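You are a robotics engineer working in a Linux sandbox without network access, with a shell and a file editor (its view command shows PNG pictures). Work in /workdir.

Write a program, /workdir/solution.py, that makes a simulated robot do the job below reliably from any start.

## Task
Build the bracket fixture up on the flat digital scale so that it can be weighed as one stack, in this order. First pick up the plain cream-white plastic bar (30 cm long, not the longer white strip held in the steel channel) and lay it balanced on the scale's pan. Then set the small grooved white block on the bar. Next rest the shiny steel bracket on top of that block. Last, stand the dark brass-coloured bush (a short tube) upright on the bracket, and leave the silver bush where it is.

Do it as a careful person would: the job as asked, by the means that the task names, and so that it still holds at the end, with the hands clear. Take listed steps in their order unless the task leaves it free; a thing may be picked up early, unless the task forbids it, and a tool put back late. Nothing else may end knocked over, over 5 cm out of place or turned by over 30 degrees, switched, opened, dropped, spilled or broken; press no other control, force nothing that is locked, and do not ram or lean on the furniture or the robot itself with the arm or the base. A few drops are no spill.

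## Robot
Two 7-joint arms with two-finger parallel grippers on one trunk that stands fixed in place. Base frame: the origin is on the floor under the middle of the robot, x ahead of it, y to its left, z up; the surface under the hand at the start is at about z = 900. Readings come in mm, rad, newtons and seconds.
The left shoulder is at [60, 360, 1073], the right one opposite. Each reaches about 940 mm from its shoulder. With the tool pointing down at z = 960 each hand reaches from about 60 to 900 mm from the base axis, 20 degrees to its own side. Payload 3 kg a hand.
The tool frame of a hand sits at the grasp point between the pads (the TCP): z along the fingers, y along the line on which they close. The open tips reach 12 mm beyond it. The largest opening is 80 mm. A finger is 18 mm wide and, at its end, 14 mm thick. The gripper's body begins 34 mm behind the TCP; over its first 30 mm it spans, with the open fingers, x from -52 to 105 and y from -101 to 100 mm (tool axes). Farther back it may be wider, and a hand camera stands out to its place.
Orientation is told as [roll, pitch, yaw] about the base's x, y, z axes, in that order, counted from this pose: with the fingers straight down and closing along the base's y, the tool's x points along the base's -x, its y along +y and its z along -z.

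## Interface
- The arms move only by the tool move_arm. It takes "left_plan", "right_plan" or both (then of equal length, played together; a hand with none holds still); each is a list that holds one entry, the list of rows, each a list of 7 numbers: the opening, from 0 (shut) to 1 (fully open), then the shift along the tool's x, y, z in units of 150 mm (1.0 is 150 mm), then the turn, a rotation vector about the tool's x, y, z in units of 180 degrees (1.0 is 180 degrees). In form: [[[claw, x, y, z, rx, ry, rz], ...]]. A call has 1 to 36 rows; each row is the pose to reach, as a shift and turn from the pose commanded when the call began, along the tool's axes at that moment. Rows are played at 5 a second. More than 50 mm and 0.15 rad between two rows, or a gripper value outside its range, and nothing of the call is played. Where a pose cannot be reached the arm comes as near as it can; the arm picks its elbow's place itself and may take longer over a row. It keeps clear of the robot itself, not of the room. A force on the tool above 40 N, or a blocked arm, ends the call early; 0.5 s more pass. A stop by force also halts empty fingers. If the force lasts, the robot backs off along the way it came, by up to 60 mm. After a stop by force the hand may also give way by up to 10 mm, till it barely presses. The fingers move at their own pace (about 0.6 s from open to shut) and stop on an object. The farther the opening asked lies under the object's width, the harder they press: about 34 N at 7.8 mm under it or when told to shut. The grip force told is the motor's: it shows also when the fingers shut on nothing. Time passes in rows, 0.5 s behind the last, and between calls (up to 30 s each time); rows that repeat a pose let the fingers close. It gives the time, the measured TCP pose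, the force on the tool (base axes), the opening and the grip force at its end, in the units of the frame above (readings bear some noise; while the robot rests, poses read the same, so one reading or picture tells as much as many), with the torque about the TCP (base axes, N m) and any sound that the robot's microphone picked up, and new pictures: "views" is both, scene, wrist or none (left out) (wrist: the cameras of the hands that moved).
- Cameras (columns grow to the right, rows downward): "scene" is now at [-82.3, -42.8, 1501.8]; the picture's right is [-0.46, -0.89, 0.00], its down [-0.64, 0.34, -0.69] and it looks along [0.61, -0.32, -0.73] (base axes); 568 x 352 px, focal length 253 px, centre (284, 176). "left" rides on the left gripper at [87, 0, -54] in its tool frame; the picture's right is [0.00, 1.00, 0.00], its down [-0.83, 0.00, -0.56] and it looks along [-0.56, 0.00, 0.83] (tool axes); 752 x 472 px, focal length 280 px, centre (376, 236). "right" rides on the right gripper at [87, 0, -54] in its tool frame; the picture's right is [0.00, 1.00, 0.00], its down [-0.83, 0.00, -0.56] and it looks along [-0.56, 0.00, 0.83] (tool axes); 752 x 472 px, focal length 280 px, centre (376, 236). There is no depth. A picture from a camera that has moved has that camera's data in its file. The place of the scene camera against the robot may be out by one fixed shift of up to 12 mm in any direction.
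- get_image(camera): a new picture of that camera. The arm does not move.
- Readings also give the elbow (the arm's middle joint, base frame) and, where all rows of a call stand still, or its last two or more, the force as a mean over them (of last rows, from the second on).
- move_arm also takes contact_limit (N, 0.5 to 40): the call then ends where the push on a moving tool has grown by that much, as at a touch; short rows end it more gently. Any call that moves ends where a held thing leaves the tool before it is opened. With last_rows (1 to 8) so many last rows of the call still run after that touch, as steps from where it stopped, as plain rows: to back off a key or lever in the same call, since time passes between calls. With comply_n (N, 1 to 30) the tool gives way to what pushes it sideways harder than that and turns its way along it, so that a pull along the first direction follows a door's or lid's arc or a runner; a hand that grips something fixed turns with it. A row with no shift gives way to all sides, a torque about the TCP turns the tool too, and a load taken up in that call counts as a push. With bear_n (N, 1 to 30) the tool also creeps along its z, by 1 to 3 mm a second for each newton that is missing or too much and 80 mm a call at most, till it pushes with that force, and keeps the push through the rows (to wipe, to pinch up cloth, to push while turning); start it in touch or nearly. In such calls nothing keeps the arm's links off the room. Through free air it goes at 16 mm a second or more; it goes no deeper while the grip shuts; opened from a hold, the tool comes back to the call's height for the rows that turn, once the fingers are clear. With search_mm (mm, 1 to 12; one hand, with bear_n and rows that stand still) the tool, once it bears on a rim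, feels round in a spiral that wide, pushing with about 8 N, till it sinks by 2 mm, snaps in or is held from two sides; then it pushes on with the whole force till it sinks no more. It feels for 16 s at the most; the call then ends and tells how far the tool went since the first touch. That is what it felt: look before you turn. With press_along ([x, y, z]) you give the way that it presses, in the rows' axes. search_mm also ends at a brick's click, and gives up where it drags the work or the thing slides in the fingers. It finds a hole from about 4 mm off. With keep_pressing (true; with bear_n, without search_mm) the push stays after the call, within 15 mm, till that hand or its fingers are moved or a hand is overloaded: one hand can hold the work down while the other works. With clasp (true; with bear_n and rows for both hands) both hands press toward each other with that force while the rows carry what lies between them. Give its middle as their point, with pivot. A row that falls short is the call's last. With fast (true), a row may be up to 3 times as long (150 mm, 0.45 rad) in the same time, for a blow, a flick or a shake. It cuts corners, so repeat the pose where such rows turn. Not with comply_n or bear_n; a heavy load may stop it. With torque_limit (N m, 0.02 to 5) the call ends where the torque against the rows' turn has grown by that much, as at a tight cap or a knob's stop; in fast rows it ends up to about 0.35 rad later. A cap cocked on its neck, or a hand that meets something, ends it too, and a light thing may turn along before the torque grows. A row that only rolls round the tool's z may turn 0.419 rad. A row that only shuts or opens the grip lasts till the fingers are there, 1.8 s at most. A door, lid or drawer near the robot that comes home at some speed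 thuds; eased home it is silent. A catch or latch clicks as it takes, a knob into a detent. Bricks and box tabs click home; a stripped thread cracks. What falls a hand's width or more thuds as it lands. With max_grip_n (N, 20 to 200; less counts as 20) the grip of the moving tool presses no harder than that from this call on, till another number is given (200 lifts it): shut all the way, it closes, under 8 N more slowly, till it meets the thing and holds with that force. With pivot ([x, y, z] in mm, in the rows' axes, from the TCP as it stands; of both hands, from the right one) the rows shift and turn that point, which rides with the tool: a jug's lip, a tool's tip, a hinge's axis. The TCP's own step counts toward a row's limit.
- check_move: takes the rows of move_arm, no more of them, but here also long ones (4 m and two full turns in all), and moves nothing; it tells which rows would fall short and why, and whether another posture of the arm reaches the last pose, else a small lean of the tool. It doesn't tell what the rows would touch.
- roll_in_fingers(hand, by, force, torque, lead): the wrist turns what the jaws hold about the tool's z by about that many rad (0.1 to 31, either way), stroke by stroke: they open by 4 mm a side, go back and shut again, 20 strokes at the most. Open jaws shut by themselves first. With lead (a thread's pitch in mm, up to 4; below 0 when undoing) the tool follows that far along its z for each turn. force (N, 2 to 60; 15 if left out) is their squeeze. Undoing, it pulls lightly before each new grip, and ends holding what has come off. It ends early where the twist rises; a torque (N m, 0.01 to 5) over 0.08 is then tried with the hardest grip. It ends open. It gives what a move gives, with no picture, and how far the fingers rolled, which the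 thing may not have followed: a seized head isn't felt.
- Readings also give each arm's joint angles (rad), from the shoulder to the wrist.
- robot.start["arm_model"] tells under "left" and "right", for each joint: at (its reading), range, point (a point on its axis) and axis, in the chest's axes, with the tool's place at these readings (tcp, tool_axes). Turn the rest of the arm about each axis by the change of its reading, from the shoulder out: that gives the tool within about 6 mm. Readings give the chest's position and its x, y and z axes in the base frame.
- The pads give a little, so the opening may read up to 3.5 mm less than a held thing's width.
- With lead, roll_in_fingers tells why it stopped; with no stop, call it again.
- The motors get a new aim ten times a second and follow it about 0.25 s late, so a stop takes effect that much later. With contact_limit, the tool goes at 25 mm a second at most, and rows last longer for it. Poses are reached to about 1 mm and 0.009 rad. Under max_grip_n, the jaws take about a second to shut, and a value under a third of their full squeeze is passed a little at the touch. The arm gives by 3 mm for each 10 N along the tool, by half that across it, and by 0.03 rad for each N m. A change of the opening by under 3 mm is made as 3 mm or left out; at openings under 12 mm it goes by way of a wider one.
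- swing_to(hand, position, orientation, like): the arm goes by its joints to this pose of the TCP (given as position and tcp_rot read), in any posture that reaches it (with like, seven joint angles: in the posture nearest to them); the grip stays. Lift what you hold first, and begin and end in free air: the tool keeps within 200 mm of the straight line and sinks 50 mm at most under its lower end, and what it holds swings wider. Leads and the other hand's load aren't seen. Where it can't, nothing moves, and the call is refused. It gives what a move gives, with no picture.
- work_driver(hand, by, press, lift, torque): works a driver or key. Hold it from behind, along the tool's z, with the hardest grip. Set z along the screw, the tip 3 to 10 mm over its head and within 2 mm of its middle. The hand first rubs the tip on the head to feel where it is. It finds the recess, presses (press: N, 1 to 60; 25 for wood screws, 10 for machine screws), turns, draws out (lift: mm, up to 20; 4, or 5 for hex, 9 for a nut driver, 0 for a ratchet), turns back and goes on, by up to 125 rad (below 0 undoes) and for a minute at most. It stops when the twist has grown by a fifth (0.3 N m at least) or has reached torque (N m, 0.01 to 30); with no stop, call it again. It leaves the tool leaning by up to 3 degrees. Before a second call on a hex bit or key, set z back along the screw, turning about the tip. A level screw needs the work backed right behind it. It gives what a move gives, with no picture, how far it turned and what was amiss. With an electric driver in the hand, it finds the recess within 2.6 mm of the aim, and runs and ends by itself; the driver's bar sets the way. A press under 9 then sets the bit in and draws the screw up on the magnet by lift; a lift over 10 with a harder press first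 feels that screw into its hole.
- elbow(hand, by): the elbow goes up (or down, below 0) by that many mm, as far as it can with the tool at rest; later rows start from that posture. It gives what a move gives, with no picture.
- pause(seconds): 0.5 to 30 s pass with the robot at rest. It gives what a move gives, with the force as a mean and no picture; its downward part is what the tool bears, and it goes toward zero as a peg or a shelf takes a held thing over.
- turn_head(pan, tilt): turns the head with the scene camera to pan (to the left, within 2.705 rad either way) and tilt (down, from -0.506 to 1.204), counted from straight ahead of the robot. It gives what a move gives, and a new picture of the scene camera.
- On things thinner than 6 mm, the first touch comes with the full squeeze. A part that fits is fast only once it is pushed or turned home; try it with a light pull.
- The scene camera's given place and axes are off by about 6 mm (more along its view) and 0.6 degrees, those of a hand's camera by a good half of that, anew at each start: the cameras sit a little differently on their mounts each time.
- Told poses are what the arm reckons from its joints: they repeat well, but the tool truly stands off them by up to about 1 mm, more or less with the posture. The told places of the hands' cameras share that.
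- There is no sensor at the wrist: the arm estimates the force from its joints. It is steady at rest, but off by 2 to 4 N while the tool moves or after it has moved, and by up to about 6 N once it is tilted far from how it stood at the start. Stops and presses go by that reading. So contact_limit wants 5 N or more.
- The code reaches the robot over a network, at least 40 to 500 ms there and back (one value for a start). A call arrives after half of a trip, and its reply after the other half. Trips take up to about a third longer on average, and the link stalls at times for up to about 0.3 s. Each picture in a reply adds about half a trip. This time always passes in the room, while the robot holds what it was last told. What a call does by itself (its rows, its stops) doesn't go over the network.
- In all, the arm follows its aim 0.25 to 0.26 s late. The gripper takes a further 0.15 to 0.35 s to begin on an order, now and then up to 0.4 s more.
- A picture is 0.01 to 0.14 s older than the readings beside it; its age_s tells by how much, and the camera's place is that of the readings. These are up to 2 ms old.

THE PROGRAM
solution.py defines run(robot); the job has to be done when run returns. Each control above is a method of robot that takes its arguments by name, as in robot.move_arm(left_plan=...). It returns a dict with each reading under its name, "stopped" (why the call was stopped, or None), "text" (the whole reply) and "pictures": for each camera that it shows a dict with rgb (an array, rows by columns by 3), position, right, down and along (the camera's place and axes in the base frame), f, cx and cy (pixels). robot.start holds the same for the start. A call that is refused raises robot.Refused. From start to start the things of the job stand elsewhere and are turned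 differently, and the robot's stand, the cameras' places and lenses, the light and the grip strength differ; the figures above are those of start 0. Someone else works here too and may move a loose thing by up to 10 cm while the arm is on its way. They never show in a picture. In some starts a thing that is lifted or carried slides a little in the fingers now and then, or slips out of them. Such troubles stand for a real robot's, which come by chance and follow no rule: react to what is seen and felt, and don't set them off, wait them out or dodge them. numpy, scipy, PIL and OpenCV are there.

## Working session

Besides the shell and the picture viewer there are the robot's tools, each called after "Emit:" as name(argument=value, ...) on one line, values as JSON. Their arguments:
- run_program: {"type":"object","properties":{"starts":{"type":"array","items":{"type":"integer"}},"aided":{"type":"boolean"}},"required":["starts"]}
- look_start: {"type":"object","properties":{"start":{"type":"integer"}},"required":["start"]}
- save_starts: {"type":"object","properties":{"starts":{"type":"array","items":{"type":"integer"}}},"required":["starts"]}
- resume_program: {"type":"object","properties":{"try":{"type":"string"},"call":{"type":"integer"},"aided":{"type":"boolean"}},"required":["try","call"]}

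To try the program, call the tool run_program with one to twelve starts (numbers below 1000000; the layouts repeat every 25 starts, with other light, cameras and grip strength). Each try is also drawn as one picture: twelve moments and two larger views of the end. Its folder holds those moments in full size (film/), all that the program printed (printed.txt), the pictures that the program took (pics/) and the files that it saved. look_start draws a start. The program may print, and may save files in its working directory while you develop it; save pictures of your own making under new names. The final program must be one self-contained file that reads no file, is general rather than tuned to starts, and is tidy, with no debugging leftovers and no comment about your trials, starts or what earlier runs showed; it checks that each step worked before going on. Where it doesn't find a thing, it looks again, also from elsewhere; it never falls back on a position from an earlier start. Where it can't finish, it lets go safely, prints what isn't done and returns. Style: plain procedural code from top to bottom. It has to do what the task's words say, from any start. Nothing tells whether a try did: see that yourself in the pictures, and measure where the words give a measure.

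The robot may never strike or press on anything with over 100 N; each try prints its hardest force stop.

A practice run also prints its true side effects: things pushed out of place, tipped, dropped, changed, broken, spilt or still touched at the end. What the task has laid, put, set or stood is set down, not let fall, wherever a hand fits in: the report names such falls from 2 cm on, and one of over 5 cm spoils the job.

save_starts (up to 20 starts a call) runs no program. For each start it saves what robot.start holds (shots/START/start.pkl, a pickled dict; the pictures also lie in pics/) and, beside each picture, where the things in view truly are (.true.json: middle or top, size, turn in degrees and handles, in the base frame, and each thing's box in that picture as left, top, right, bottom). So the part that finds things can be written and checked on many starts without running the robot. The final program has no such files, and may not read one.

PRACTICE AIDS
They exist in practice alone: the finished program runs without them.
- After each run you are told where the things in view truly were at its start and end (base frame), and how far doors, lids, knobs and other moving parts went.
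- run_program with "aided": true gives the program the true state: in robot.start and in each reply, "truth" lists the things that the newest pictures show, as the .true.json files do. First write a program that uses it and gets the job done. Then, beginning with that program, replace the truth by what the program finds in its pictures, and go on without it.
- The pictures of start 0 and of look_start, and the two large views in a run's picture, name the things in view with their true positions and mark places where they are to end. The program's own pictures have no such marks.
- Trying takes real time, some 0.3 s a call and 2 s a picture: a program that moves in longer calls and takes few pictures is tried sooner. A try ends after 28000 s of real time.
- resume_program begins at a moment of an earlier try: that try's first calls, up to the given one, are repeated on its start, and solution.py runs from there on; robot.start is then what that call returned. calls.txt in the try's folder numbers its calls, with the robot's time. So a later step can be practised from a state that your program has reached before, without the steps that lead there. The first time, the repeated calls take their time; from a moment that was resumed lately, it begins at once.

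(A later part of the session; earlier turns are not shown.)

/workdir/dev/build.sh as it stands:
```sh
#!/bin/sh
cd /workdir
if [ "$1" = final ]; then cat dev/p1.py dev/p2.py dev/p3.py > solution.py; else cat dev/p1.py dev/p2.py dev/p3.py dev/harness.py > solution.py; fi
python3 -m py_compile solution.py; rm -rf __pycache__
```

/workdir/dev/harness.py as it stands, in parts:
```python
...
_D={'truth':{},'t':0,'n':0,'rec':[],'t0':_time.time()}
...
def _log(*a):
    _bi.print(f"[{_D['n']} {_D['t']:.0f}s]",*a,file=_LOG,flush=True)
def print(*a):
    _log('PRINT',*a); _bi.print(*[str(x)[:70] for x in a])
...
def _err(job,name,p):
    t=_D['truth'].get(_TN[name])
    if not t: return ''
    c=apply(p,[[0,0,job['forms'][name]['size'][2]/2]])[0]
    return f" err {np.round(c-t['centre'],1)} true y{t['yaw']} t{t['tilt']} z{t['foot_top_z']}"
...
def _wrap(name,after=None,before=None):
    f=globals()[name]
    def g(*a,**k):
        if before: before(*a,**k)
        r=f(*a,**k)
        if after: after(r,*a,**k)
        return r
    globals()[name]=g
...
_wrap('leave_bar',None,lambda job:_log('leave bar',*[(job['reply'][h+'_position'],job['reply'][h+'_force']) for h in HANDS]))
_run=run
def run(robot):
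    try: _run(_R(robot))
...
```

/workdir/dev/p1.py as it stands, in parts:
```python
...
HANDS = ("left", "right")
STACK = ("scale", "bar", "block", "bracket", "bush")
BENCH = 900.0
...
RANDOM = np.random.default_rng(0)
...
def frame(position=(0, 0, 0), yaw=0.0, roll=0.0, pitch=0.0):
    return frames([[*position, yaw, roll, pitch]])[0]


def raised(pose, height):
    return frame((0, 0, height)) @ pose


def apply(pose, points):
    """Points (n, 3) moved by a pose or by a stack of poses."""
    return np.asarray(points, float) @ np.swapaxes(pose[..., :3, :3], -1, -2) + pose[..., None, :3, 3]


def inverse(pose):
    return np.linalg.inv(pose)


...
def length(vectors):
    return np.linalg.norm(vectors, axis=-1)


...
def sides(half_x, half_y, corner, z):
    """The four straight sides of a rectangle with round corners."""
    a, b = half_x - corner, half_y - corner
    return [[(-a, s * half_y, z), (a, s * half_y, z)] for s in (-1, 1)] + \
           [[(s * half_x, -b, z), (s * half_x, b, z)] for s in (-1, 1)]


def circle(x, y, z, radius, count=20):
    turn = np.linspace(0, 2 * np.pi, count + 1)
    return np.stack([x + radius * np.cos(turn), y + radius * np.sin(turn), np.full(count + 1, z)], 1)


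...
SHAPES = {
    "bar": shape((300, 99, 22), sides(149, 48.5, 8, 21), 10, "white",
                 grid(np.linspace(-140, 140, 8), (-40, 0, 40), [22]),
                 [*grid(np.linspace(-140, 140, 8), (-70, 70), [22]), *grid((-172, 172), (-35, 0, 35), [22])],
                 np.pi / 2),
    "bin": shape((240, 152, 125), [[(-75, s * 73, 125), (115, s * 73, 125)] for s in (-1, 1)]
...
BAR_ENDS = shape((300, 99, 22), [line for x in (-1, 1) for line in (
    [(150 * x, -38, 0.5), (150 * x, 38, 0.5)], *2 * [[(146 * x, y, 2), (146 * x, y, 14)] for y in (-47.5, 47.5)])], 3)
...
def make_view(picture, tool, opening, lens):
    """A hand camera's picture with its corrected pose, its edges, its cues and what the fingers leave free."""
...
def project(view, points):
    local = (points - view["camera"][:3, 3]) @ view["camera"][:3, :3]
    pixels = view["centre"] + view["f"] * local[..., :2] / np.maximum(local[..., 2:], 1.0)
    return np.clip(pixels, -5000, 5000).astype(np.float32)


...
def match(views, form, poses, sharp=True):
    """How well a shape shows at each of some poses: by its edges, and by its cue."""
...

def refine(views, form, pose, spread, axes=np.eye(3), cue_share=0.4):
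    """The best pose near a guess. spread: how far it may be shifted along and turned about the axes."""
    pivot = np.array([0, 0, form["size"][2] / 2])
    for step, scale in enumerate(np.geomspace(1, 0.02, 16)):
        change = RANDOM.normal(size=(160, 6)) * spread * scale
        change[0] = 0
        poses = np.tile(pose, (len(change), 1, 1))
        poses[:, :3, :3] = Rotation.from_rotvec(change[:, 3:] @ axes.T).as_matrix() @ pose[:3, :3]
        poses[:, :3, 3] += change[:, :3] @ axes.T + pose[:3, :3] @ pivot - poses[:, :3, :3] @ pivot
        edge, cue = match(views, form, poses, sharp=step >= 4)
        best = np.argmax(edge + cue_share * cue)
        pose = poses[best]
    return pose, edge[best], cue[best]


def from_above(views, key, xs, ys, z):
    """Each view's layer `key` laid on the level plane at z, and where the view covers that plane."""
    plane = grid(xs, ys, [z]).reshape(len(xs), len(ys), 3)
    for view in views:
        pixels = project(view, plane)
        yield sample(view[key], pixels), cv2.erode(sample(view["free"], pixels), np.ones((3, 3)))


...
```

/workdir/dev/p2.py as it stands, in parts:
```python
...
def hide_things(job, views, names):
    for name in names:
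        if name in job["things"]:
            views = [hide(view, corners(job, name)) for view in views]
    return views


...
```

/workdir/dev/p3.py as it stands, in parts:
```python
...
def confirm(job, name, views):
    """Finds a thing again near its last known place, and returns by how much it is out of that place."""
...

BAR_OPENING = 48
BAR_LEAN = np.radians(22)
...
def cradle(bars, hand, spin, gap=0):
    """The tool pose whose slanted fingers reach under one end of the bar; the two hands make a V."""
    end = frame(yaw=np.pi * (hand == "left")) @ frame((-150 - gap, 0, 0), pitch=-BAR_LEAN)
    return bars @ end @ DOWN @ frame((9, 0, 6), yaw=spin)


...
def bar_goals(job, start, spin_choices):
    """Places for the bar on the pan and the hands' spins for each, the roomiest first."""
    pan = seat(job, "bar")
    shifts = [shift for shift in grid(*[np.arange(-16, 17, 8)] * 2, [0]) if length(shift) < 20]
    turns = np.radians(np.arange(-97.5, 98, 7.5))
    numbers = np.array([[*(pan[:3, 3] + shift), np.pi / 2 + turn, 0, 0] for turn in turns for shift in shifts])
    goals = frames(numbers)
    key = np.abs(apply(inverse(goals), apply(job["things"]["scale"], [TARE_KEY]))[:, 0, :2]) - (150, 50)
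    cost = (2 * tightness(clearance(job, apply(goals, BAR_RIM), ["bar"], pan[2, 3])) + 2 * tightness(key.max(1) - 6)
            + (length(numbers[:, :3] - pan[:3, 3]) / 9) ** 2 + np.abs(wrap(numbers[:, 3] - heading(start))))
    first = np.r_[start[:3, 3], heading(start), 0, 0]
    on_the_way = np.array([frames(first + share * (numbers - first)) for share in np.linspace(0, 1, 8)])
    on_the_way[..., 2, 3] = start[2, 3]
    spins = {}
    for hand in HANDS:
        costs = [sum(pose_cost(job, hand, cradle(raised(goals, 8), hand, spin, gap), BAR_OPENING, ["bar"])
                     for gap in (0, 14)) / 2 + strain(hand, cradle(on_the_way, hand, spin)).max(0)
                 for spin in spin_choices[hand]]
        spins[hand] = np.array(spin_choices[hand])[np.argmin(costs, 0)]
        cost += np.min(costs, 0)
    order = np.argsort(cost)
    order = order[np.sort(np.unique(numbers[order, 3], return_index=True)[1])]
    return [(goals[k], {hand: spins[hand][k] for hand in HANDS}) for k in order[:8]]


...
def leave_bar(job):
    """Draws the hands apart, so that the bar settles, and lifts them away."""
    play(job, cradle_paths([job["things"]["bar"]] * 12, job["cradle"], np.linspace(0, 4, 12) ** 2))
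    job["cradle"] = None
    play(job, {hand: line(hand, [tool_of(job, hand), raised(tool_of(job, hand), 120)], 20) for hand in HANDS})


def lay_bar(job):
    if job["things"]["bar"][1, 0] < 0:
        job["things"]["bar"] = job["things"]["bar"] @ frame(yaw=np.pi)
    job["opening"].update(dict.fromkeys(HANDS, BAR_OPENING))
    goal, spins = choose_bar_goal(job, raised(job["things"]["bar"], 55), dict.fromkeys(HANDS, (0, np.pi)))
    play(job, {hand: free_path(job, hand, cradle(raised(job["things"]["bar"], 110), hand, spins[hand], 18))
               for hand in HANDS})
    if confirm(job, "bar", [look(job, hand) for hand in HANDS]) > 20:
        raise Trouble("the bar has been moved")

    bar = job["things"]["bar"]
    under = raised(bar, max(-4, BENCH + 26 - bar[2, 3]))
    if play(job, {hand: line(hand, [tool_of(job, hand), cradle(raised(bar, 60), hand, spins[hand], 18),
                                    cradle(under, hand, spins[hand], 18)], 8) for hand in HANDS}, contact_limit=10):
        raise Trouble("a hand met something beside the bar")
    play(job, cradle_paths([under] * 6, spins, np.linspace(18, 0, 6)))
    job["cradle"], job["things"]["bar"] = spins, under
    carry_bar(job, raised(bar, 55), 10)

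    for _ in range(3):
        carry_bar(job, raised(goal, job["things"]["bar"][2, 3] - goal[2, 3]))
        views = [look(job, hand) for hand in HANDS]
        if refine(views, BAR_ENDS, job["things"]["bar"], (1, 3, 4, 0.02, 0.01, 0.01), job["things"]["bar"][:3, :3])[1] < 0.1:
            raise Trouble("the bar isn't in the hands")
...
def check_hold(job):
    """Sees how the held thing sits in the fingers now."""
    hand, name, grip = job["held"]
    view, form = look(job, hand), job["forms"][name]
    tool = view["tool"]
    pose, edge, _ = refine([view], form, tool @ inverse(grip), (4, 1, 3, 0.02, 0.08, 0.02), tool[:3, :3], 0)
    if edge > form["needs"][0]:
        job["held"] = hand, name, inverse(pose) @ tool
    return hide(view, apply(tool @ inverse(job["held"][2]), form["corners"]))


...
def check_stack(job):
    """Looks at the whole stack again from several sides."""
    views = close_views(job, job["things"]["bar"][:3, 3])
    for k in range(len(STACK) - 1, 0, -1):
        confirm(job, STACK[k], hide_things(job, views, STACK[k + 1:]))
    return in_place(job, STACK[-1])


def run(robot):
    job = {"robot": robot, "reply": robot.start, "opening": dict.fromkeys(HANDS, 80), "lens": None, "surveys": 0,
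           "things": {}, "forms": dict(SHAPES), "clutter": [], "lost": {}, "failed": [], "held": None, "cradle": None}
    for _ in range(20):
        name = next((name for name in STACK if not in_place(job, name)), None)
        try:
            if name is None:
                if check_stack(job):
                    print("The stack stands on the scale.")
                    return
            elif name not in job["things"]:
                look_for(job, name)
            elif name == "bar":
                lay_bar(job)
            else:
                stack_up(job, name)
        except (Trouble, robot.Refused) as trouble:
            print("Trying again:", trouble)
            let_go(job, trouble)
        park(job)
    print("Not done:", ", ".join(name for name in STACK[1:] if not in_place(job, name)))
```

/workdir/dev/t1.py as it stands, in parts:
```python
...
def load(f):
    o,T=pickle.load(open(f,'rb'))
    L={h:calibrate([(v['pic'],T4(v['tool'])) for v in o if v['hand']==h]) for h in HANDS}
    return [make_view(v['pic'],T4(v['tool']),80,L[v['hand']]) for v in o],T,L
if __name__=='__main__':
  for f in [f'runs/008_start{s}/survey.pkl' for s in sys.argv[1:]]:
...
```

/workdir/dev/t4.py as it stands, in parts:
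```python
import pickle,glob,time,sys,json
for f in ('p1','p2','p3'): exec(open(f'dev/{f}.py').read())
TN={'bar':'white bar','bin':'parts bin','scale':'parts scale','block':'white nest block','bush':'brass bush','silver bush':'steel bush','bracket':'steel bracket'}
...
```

Emit:
run_program(starts=[3], aided=true)

```text
start 3: the program ran to its end; ended at 559 s after 293 calls; force stops 0; side effects: none; picture: runs/009_start3/film.png
truly, at the start (base frame, mm): white bar middle [460.0, -250.0, 1036.0], turned -90.0 degrees; parts scale pan top [488.0, 221.0, 918.0], turned -90.0 degrees; white nest block middle [776.0, 359.0, 913.0], turned 87.0 degrees; steel bracket middle [628.0, -59.0, 917.0], turned 83.0 degrees; brass bush middle [753.0, 455.0, 917.0], turned 61.0 degrees; parts bin middle [470.0, -250.0, 962.0], turned -90.0 degrees; parts scale middle [470.0, 221.0, 909.0], turned -90.0 degrees; parts scale tare button middle [384.0, 166.0, 919.0], slid to -0.0 (shut 0.0, open 2.0); steel bush middle [690.0, 311.0, 917.0], turned -90.0 degrees; blue reset button middle [695.0, -505.0, 977.0], slid to -0.0 (shut 0.0, open 4.0)
truly, at the end (base frame, mm): white bar middle [486.0, 221.0, 929.0], turned -98.0 degrees; white nest block middle [487.0, 220.0, 953.0], turned 67.0 degrees; steel bracket middle [487.0, 221.0, 983.0], turned 157.0 degrees; brass bush middle [470.0, 222.0, 986.0], turned 37.0 degrees; parts bin middle [470.0, -250.0, 962.0], turned -90.0 degrees; blue reset button middle [695.0, -505.0, 977.0], slid to -0.0 (shut 0.0, open 4.0); green push button middle [695.0, -553.0, 977.0], slid to -0.0 (shut 0.0, open 4.0); yellow weld button middle [695.0, -601.0, 977.0], slid to -0.0 (shut 0.0, open 4.0); parts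 scale middle [470.0, 221.0, 909.0], turned -90.0 degrees; white teach button middle [695.0, -649.0, 977.0], slid to -0.0 (shut 0.0, open 4.0)
truly, parts that move: parts scale tare button slides from 0 (shut) to 2 (open) mm: -0 at the start, -0 to -0 on the way, -0 at the end; blue reset button slides from 0 (shut) to 4 (open) mm: -0 at the start, -0 to -0 on the way, -0 at the end; green push button slides from 0 (shut) to 4 (open) mm: -0 at the start, -0 to -0 on the way, -0 at the end; yellow weld button slides from 0 (shut) to 4 (open) mm: -0 at the start, -0 to -0 on the way, -0 at the end; white teach button slides from 0 (shut) to 4 (open) mm: -0 at the start, -0 to -0 on the way, -0 at the end; red main switch turns from 0 (shut) to 90 (open) degrees: 90 at the start, 90 to 90 on the way, 90 at the end; red emergency stop button slides from 0 (shut) to 8 (open) mm: 0 at the start, 0 to 0 on the way, 0 at the end; press ram slides from 0 (shut) to 62 (open) mm: -0 at the start, -0 to -0 on the way, -0 at the end
Trying again: the grip on the bracket missed
Trying again: the block isn't where it was
Trying again: the block isn't to be seen
Trying again: the block isn't to be seen
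Trying again: the block isn't to be seen
Trying again: the block isn't to be seen
Trying again: the block isn't to be seen
Trying again: the block isn't to be seen
Trying again: the block isn't to be seen
Trying again: the block isn't to be seen
Trying again: the block isn't to be seen
Trying again: the block isn't to be seen
Trying again: the block isn't to be seen
Trying again: the block isn't to be seen
Trying again: the block isn't to be seen
Not done: block, bracket, bush
```

```bash
cd /workdir && head -60 runs/009_start3/log.txt | cut -c1-330; tail -1 runs/009_start3/log.txt
```

```text
[13 12s]   other fits (-0.5,-1.1,-0.5 y-0 t0) 0.63/0.00 | (5.2,1.0,0.6 y-0 t0) 0.58/0.00
[13 12s] find bar True (461.0,-250.1,1025.0 y-90 t0) err [ 1.  -0.1  0. ] true y-90.0 t90 z[1025.0, 1047.0] :: (461.0,-250.1,1025.0 y-90 t0) 0.63/0.91 | (628.9,-549.7,1025.0 y-93 t0) 0.23/0.39 | (626.9,-500.3,1025.0 y85 t0) 0.18/0.41
[13 12s] find bin True (467.6,-249.2,900.0 y-0 t0) err [-2.4  0.8  0.5] true y-90.0 t0 z[900.0, 1025.0] :: (467.6,-249.2,900.0 y-0 t0) 0.52/0.77 | (471.8,-195.5,900.0 y-12 t0) 0.20/0.50 | (842.0,-538.5,900.0 y3 t0) 0.34/0.05
[13 12s] find scale True (469.6,221.8,900.0 y-0 t0) err [-0.4  0.8  0. ] true y-90.0 t0 z[900.0, 918.0] :: (469.6,221.8,900.0 y-0 t0) 0.57/0.91 | (884.6,364.2,900.0 y-12 t0) 0.20/0.55 | (854.4,362.3,900.0 y-10 t0) 0.22/0.35
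[13 12s] find block True (774.4,360.0,900.0 y87 t0) err [-1.6  1.   0. ] true y87.0 t0 z[900.0, 926.0] :: (774.4,360.0,900.0 y87 t0) 0.56/0.95 | (816.5,356.7,900.0 y86 t0) 0.35/0.25 | (448.6,-159.8,1047.0 y0 t0) 0.17/0.65
[13 12s] find bush True (751.5,456.0,900.0 y-0 t0) err [-1.5  1.   0.5] true y61.0 t0 z[900.0, 935.0] :: (689.2,311.9,900.0 y-0 t0) 0.69/-0.02 | (751.5,456.0,900.0 y-0 t0) 0.38/0.63 | L(420.8,-169.1,1047.0 y-1 t0) 0.39/0.49
[13 12s] find silver bush True (689.2,311.7,900.0 y-0 t0) err [-0.8  0.7  0.5] true y-90.0 t0 z[900.0, 935.0] :: (689.2,311.7,900.0 y-0 t0) 0.69/0.55 | (875.9,-460.6,900.0 y-0 t0) 0.20/0.43 | (381.3,222.3,900.0 y-0 t0) 0.28/0.18
[13 12s] find bracket True (627.7,-57.6,900.0 y83 t0) err [-0.3  1.4  0. ] true y83.0 t0 z[900.0, 934.0] :: (627.7,-57.6,900.0 y83 t0) 0.37/0.92 | (614.1,-95.7,900.0 y-102 t0) 0.19/0.64 | (625.2,-35.6,900.0 y-98 t0) 0.13/0.71
[15 46s] bar goal (487.6,221.7,918.0 y82 t0) {'left': np.float64(0.0), 'right': np.float64(0.0)} pan (487.6,221.7,918.0 y-0 t0)
[18 51s] find bar True (461.1,-250.9,1025.0 y-90 t0) err [ 1.1 -0.9  0. ] true y-90.0 t90 z[1025.0, 1047.0] :: (461.1,-250.9,1025.0 y-90 t0) 0.64/0.81 | (461.1,-231.2,1025.0 y-90 t0) 0.57/0.66 | (340.0,-340.0,1025.0 y-90 t0) 0.30/0.16
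[25 69s]   other fits (492.0,218.9,1069.6 y82 t0) 0.15/0.00
[25 69s] find scale True (471.4,219.8,900.0 y-1 t0) err [ 1.4 -1.2  0. ] true y-90.0 t0 z[900.0, 918.0] :: (471.4,219.8,900.0 y-1 t0) 0.53/0.86 | (417.6,220.9,900.0 y-1 t0) 0.20/0.18 | (507.0,219.7,900.0 y-0 t0) 0.16/-0.00
[27 76s] leave bar ([508.9, 377.9, 917.1], [0.6, 5.1, 3.2]) ([466.7, 64.8, 916.6], [2.1, -8.5, 1.1])
[31 81s] find bar True (487.0,220.4,918.0 y82 t0) err [ 1.  -0.6  0. ] true y-98.0 t90 z[918.0, 940.0] :: (487.0,220.4,918.0 y82 t0) 0.68/0.86 | (495.5,220.9,900.0 y82 t0) 0.33/0.74 | (487.2,158.2,900.0 y82 t0) 0.30/0.64
[33 88s] transfer block left grip [ 0.  0. 15.] lean 0 w 60 tool (774.4,360.0,915.0 y87 t0) goal (487.0,220.4,940.0 y67 t0) stretch 628.0 clear 21.0 100.0
[35 94s] find block True (776.0,358.1,900.0 y-93 t0) err [ 0.  -0.9  0. ] true y87.0 t0 z[900.0, 926.0] :: (776.0,358.1,900.0 y-93 t0) 0.52/0.77 | (817.8,355.8,900.0 y87 t0) 0.27/0.21 | (734.3,360.2,900.0 y-93 t0) 0.26/0.23
[38 100s] picked block width 59.9
[41 106s] hold block w 59.9 change (1.0,-0.1,-0.4 y-0 t1) nominal  err [-0.2 -1.2  0.1] true y67.0 t0 z[961.0, 987.0] fit  err [ 0.3 -0.3 -0.3] :: (487.3,221.8,960.7 y67 t1) 0.27/0.43
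[43 110s] move: stopped in row 9 (left hand): the force on the tool changed by as much as was asked; the commanded pose now lies on the row's line ([486.4, 219.3, 955.6], [1.1, -0.8, 0.2], 59.9)
[44 112s] move: stopped in row 3 (left hand): the force on the tool changed by as much as was asked; the commanded pose now lies on the row's line ([486.5, 219.4, 955.5], [1.2, -0.8, -0.2], 59.9)
[44 112s] release block (487.1,220.4,940.3 y67 t0) [1.2, -0.8, -0.2]
[48 117s] find block True (487.0,219.7,940.0 y67 t0) err [ 0.  -0.3  0. ] true y67.0 t0 z[940.0, 966.0] :: (487.0,219.7,940.0 y67 t0) 0.31/0.41 | (497.9,275.9,940.0 y82 t0) 0.10/0.60 | (414.6,185.4,918.0 y-89 t0) 0.17/0.38
[50 122s] transfer bracket left grip [-19.   4.  15.] lean 0 w 47 tool (621.6,-76.0,915.0 y-97 t0) goal (487.0,219.7,966.0 y97 t0) stretch 625.0 clear 49.0 100.0
[53 129s] find bracket True (629.1,-59.4,900.0 y84 t0) err [ 1.1 -0.4  0. ] true y83.0 t0 z[900.0, 934.0] :: (629.1,-59.4,900.0 y84 t0) 0.34/0.74 | (616.2,-95.6,900.0 y-99 t0) 0.11/0.41 | (632.7,-98.5,900.0 y79 t0) 0.09/0.30
[56 138s] PRINT Trying again: the grip on the bracket missed
[61 148s] transfer bracket right grip [16.  0. 21.] lean 9 w 64 tool (630.3,-43.4,921.3 y84 t9) goal (487.0,219.7,966.0 y157 t0) stretch 587.0 clear 37.0 100.0
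[63 154s] find bracket True (626.1,-58.9,900.0 y82 t0) err [ 0.1 -0.9  0. ] true y83.0 t0 z[900.0, 934.0] :: (626.1,-58.9,900.0 y82 t0) 0.42/0.75 | (614.1,-101.6,900.0 y-97 t0) 0.23/0.44 | (626.8,-27.7,900.0 y-87 t0) 0.13/0.38
[66 163s] picked bracket width 63.8
[68 167s] hold bracket w 63.8 change (-1.5,3.0,-0.3 y-3 t1) nominal  err [ 0.3  2.5 -0. ] true y154.0 t1 z[987.0, 1024.0] fit  err [ 0.6 -1.1 -0.3] :: (487.4,216.2,988.7 y155 t1) 0.33/0.55
[70 172s] move: stopped in row 9 (right hand): the force on the tool changed by as much as was asked; the commanded pose now lies on the row's lin ([471.2, 227.8, 987.7], [2.1, -1.3, -1.1], 63.8)
[71 173s] move: stopped in row 4 (right hand): the force on the tool changed by as much as was asked; the commanded pose now lies on the row's lin ([471.2, 227.2, 987.4], [1.5, -1.2, -1.3], 63.8)
[71 173s] release bracket (486.9,219.2,966.3 y157 t0) [1.5, -1.2, -1.3]
[75 178s] find bracket True (486.7,219.2,966.0 y157 t0) err [-0.3 -1.8  0. ] true y157.0 t0 z[966.0, 1000.0] :: (486.7,219.2,966.0 y157 t0) 0.38/0.67 | (487.8,220.0,940.0 y160 t0) 0.19/0.69 | (396.0,231.9,918.0 y90 t0) 0.15/0.52
[78 196s] transfer bush left grip [ 0.  0. 25.] lean 0 w 30 tool (751.5,456.0,925.0 y-90 t0) goal (472.9,224.9,968.0 y-23 t0) stretch 613.0 clear 89.0 100.0
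[81 204s] find bush True (754.1,454.6,900.0 y-0 t0) err [ 1.1 -0.4  0.5] true y61.0 t0 z[900.0, 935.0] :: (754.1,454.6,900.0 y-0 t0) 0.49/0.77 | L(757.1,450.6,900.0 y34 t0) 0.13/0.64 | (694.3,399.0,900.0 y-0 t0) 0.00/0.56
[84 210s] picked bush width 29.2
[87 216s] hold bush w 29.2 change (1.4,4.6,2.8 y1 t3) nominal  err [-0.6  0.   0.4] true y38.0 t0 z[990.0, 1025.0] fit  err [2.  3.1 3.2] :: (476.5,228.7,992.7 y-22 t3) 0.34/0.32
[89 220s] move: stopped in row 5 (left hand): the force on the tool changed by as much as was asked; the commanded pose now lies on the row's line ([470.2, 220.6, 994.9], [1.5, 0.0, 2.7], 29.2)
[90 221s] move: stopped in row 3 (left hand): the force on the tool changed by as much as was asked; the commanded pose now lies on the row's line ([470.7, 221.3, 994.9], [1.2, 0.4, 2.8], 29.2)
[90 221s] release bush (473.5,224.7,972.2 y-23 t0) [1.2, 0.4, 2.8]
[94 227s] find bush True (470.8,220.1,968.0 y-0 t0) err [ 0.8 -1.9 -0.5] true y37.0 t0 z[969.0, 1004.0] :: (470.8,220.1,968.0 y-0 t0) 0.47/0.60 | L(460.2,189.9,940.0 y-12 t0) 0.27/0.65 | (451.2,186.4,918.0 y-0 t0) 0.31/0.47
[103 246s] find bush True (470.6,222.0,968.0 y-0 t0) err [ 0.6  0.  -0.5] true y37.0 t0 z[969.0, 1004.0] :: (470.6,222.0,968.0 y-0 t0) 0.51/0.71 | L(473.6,217.4,966.0 y77 t0) 0.18/0.49 | L(466.1,217.5,968.0 y41 t0) 0.14/0.46
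[103 246s] find bracket True (487.6,221.3,966.0 y157 t0) err [0.6 0.3 0. ] true y157.0 t0 z[966.0, 1000.0] :: (487.6,221.3,966.0 y157 t0) 0.45/0.76 | (408.2,226.5,900.0 y-98 t0) 0.13/0.59 | (516.8,204.6,966.0 y-10 t0) 0.13/0.57
[103 246s] find block False ('true', [487.0, 220.0, 953.0]) :: (474.2,98.9,900.0 y-9 t0) 0.12/0.71 | (453.9,131.0,918.0 y83 t0) 0.15/0.60 | (507.9,343.4,900.0 y-8 t0) 0.10/0.71
[103 246s] PRINT Trying again: the block isn't where it was
[111 271s] find block False ('true', [487.0, 220.0, 953.0]) :: (474.3,99.4,900.0 y-7 t0) 0.12/0.70 | (517.5,316.6,918.0 y84 t0) 0.15/0.61 | (507.6,344.2,900.0 y-8 t0) 0.11/0.67
[124 286s] find block False ('true', [487.0, 220.0, 953.0]) :: (470.0,98.1,900.0 y-8 t0) 0.23/0.70 | (502.9,344.4,900.0 y-9 t0) 0.14/0.66 | (465.1,140.3,940.0 y-18 t0) 0.07/0.78
[125 294s] PRINT Trying again: the block isn't to be seen
[138 308s] find block False ('true', [487.0, 220.0, 953.0]) :: (470.3,100.5,900.0 y-9 t0) 0.21/0.67 | (503.9,346.1,900.0 y-6 t0) 0.14/0.69 | (473.7,139.4,918.0 y-9 t0) 0.15/0.55
[139 316s] PRINT Trying again: the block isn't to be seen
[152 330s] find block False ('true', [487.0, 220.0, 953.0]) :: (470.4,100.8,900.0 y-7 t0) 0.22/0.73 | (503.3,344.1,900.0 y-6 t0) 0.14/0.71 | (472.8,135.6,918.0 y-9 t0) 0.16/0.57
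[153 338s] PRINT Trying again: the block isn't to be seen
[166 352s] find block False ('true', [487.0, 220.0, 953.0]) :: (470.5,98.9,900.0 y-7 t0) 0.23/0.68 | (502.8,343.9,900.0 y-8 t0) 0.14/0.65 | (465.1,140.2,940.0 y-18 t0) 0.06/0.76
[167 360s] PRINT Trying again: the block isn't to be seen
[180 374s] find block False ('true', [487.0, 220.0, 953.0]) :: (469.9,99.2,900.0 y-9 t0) 0.22/0.69 | (504.4,345.4,900.0 y-7 t0) 0.13/0.69 | (473.4,136.9,918.0 y-9 t0) 0.15/0.53
[181 381s] PRINT Trying again: the block isn't to be seen
[194 396s] find block False ('true', [487.0, 220.0, 953.0]) :: (470.4,100.0,900.0 y-8 t0) 0.21/0.74 | (503.2,343.9,900.0 y-7 t0) 0.14/0.70 | (463.8,137.8,940.0 y-14 t0) 0.09/0.71
[195 402s] PRINT Trying again: the block isn't to be seen
[208 416s] find block False ('true', [487.0, 220.0, 953.0]) :: (470.3,98.3,900.0 y-8 t0) 0.23/0.70 | (502.6,344.0,900.0 y-7 t0) 0.14/0.66 | (464.2,140.5,940.0 y-18 t0) 0.05/0.77
[209 424s] PRINT Trying again: the block isn't to be seen
[293 558s] end, real 882
```

View /workdir/runs/009_start3/film.png

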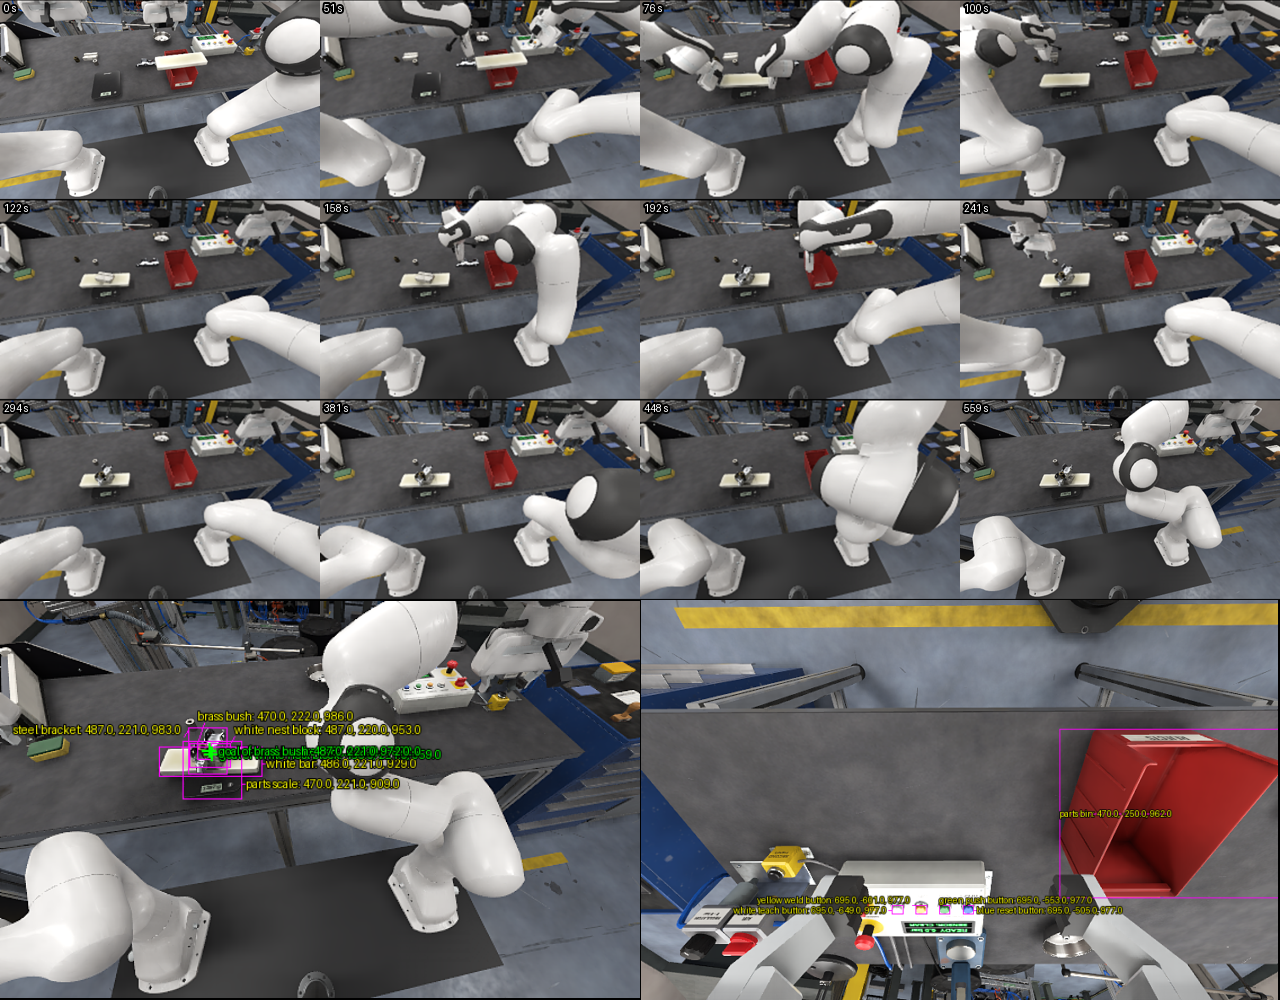

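```bash
cd /workdir && cat > dev/rec.py <<'E'
import pickle,sys
for f in ('p1','p2','p3'): exec(open(f'dev/{f}.py').read())
def draw(r,crop=None):
    im=r['pic']['rgb'].copy()
    if r['lens']:
        v=make_view(r['pic'],r['tool'],r['width'],r['lens'][r['hand']])
        th=dict(r['things'])
        if r['held']: th={r['held'][1]:r['tool']@inverse(r['held'][2])}
        for n,p in th.items():
            F=BAR_ENDS if n=='bar' and r['cradle'] else SHAPES[n]
            for q in project(v,apply(p,F['points'])): cv2.circle(im,tuple(int(x) for x in np.round(q)),1,(0,255,0),-1)
    cv2.putText(im,str(r['n']),(5,25),0,.9,(255,255,0),2)
    return im
if __name__=='__main__':
    R=pickle.load(open(f'runs/{sys.argv[1]}/rec.pkl','rb'))
    if len(sys.argv)==2: print([(r['n'],r['hand'][0]) for r in R]); sys.exit()
    ims=[draw(r) for r in R if str(r['n']) in sys.argv[2:]]
    w=2 if len(ims)>1 else 1
    ims+=[ims[0]*0]*(-len(ims)%w)
    cv2.imwrite('pics/a.png',np.vstack([np.hstack(ims[i:i+w]) for i in range(0,len(ims),w)])[...,::-1])
E
python3 dev/rec.py 009_start3 | cut -c1-400; python3 dev/rec.py 009_start3 24 25 41 48 68 87 94 53
```

```text
[(3, 'l'), (4, 'r'), (6, 'l'), (7, 'r'), (9, 'l'), (10, 'r'), (12, 'l'), (13, 'r'), (17, 'l'), (18, 'r'), (24, 'l'), (25, 'r'), (30, 'l'), (31, 'r'), (35, 'l'), (41, 'l'), (48, 'l'), (53, 'l'), (63, 'r'), (68, 'r'), (75, 'r'), (81, 'l'), (87, 'l'), (94, 'l'), (98, 'l'), (100, 'l'), (102, 'l'), (106, 'l'), (108, 'l'), (110, 'l'), (114, 'l'), (115, 'r'), (117, 'l'), (118, 'r'), (120, 'l'), (121, 'r'
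```

View /workdir/pics/a.png

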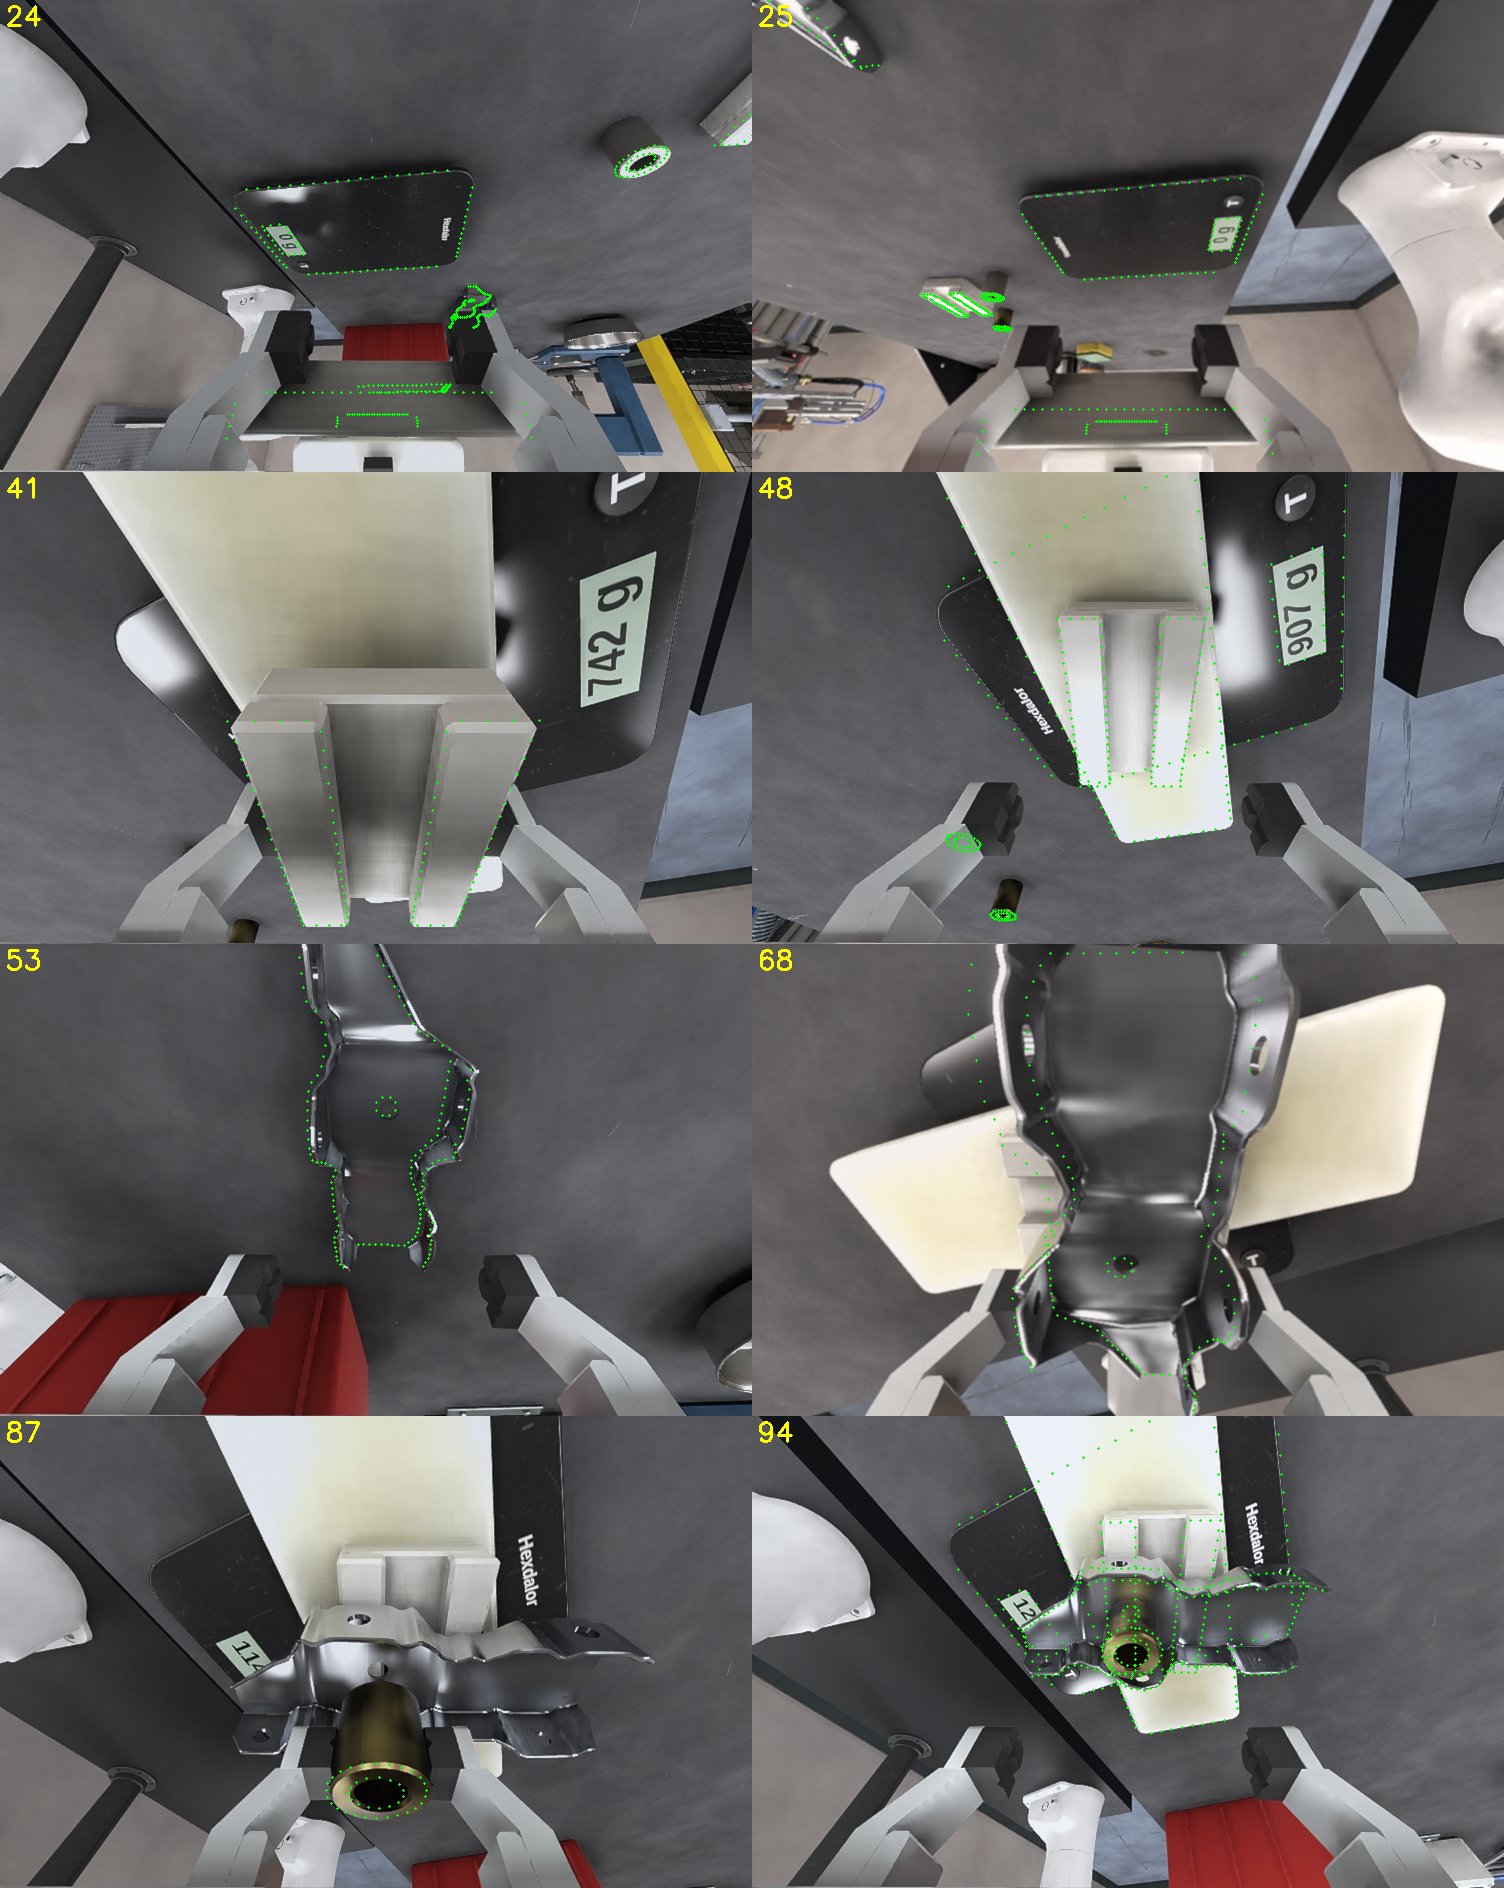

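```bash
cd /workdir && python3 - <<'E'
import pickle,numpy as np
R=pickle.load(open('runs/009_start3/rec.pkl','rb'))
for r in R:
    if r['n'] in (24,25): print(r['n'],r['tool'][:3,3],r['width'],r['truth']['white bar'],r['things']['bar'][:3,3])
E
cat runs/009_start3/pics/004_right.json | cut -c1-600; sed -n 40,75p runs/006_start3/solution.py
```

```text
24 [ 507.9  378.4 1069.5] 48.1 {'name': 'white bar', 'centre': [486.0, 222.0, 1080.0], 'size': [300.0, 22.0, 99.0], 'yaw': -98.0, 'tilt': 90, 'foot_top_z': [1068.0, 1092.0]} [ 487.58654304  221.74945231 1080.        ]
25 [ 466.4   64.7 1068.4] 48.1 {'name': 'white bar', 'centre': [486.0, 222.0, 1080.0], 'size': [300.0, 22.0, 99.0], 'yaw': -98.0, 'tilt': 90, 'foot_top_z': [1068.0, 1092.0]} [ 487.58654304  221.74945231 1080.        ]
{"position": [480.6, 59.2, 1259.4], "right": [0.0025, 1.0, -0.0003], "down": [0.8269, -0.002, 0.5624], "along": [0.5624, -0.0016, -0.8269], "f": 280.5, "cx": 376.0, "cy": 236.0, "age_s": 0.041}
    T=truth(robot.start)
    c=np.array(T['white bar']['centre']); pan=np.array(T['parts scale pan']['top'])
    out=[]
    move({'right':[560,-150,1250,0,0],'left':[470,250,1250,-np.pi/2,0]})
    for yaw in (0,np.pi/2):
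        r=move({'right':[560,-150,1250,yaw,0],'left':[560,110,1240,-np.pi/2,-0.9]},views='wrist'); out.append((r['pictures']['left'],meas('right')))
    move({'right':[560,-250,1250,np.pi/2,0],'left':[470,250,1250,-np.pi/2,0]})
    t=np.radians(22); g=0.7
    def ends(c,a,s,gap=0):
        # c: middle of the bar's underside; a: heading of the left end; s: length of finger under the edge
        o={}
        for h,b in (('left',a),('right',a+np.pi)):
            u=np.array([np.cos(b),np.sin(b),0]); yaw=a+np.pi-2*np.pi if h=='left' else a
            R=ori(yaw,-t)
            p=c+u*(150+gap)+R@np.array([9,0,s-12])
            o[h]=[*p,yaw,-t]
        return o
    def rep(tag,r):
        b=truth(r).get('white bar',{})
        print(tag,r['time'],r['left_position'],r['right_position'],r['left_force'],r['right_force'],b.get('centre'),b.get('foot_top_z'),b.get('yaw'))
    c0=c-11*UP; a=np.pi/2; s=18
    rep('above',move(ends(c0+100*UP,a,s,20),g))
    rep('down',move(ends(c0-4*UP,a,s,16),views='both'))
    rep('in',move(ends(c0-4*UP,a,s,0),step=8))
    rep('lift',move(ends(c0+40*UP,a,s,0),step=10,views='both'))
    p1=np.array([pan[0],pan[1],c0[2]+40]); p0=c0+40*UP
    def carry(p0,a0,p1,a1,n,**kw):
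        E=[ends(p0+(p1-p0)*f,a0+(a1-a0)*f,s) for f in (0.5-0.5*np.cos(np.pi*np.arange(1,n+1)/n))]
        return play({h:[np.array(e[h]) for e in E] for h in ('left','right')},**kw)
    rep('carry',carry(p0,a,p1,a,20))
    rep('back',carry(p1,a,p0,a,20))
    rep('carry',carry(p0,a,p1,a,20))
    rep('turn',carry(p1,a,p1,a+1.2,20))
    rep('turn',carry(p1,a+1.2,p1,a,20))
    rep('turn',carry(p1,a,p1,a-1.2,20))
    rep('turn',carry(p1,a-1.2,p1,a,20))
```

```bash
cd /workdir && python3 - <<'E'
s=open('dev/p1.py').read()
a=s.index('def refine('); b=s.index('def from_above(')
s=s[:a]+'''def refine(views, form, guess, spread, axes=np.eye(3), trust=0.0):
    """The best pose near a guess, with its scores.

    spread: how far it may be shifted along and turned about the axes. trust: what each mm off the guess costs.
    """
    pose, pivot = guess, np.array([0, 0, form["size"][2] / 2])
    for step, scale in enumerate(np.geomspace(1, 0.02, 16)):
        change = RANDOM.normal(size=(160, 6)) * spread * scale
        change[0] = 0
        poses = np.tile(pose, (len(change), 1, 1))
        poses[:, :3, :3] = Rotation.from_rotvec(change[:, 3:] @ axes.T).as_matrix() @ pose[:3, :3]
        poses[:, :3, 3] += change[:, :3] @ axes.T + pose[:3, :3] @ pivot - poses[:, :3, :3] @ pivot
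        edge, cue = match(views, form, poses, sharp=step >= 4)
        away = length(apply(poses - guess, form["corners"])).mean(1)
        best = np.argmax(edge + (0 if trust else 0.4) * cue - trust * away)
        pose = poses[best]
    return pose, edge[best], cue[best]


'''+s[b:]
open('dev/p1.py','w').write(s)
s=open('dev/p3.py').read()
s=s.replace('BAR_OPENING = 48','BAR_OPENING = 52')
s=s.replace('frame((-150 - gap, 0, 0), pitch=-BAR_LEAN)','frame((-147 - gap, 0, 0), pitch=-BAR_LEAN)')
s=s.replace('for gap in (0, 14))','for gap in (3, 16))').replace('np.linspace(0, 4, 12) ** 2','np.linspace(0, 4.3, 14) ** 2').replace('[job["things"]["bar"]] * 12','[job["things"]["bar"]] * 14')
s=s.replace('spins[hand], 18)','spins[hand], 21)').replace('np.linspace(18, 0, 6)','np.linspace(21, 0, 6)')
s=s.replace('under = raised(bar, max(-4, BENCH + 26 - bar[2, 3]))','under = raised(bar, max(-11, BENCH + 26 - bar[2, 3]))')
s=s.replace('(4, 1, 3, 0.02, 0.08, 0.02), tool[:3, :3], 0)','(4, 1, 3, 0.03, 0.08, 0.04), tool[:3, :3], 0.012)')
s=s.replace('''    for k in range(len(STACK) - 1, 0, -1):
        confirm(job, STACK[k], hide_things(job, views, STACK[k + 1:]))
''','''    for name in ("bush", "bracket", "bar"):
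        confirm(job, name, hide_things(job, views, STACK[STACK.index(name) + 1:]))
''')
s=s.replace('''    """Looks at the whole stack again from several sides."""''','''    """Looks at the stack again from several sides; the bracket's height vouches for the block hidden under it."""''')
s=s.replace("for _ in range(20):","for _ in range(12):")
open('dev/p3.py','w').write(s)
s=open('dev/harness.py').read()
s=s.replace("_run=run\n","""_wrap('set_opening',lambda r,job,hands,o:o==0 and _log('shut',job['reply'][hands[0]+'_grip_width']))
def _pk2(r,job):
    m=str([(np.round(job['reply'][h+'_joint angles'],1).tolist(),np.round(job['reply'][h+'_elbow']).tolist()) for h in HANDS])
    if m!=_D.get('pk'): _log('parked',m)
    _D['pk']=m
_wrap('park',_pk2)
_wrap('look',lambda r,job,hand:job['cradle'] and hand=='right' and _log('cradle',_err(job,'bar',job['things']['bar']),[job['reply'][h+'_force'] for h in HANDS]))
_run=run
""")
open('dev/harness.py','w').write(s)
E
dev/build.sh
```

```text
(no output)
```

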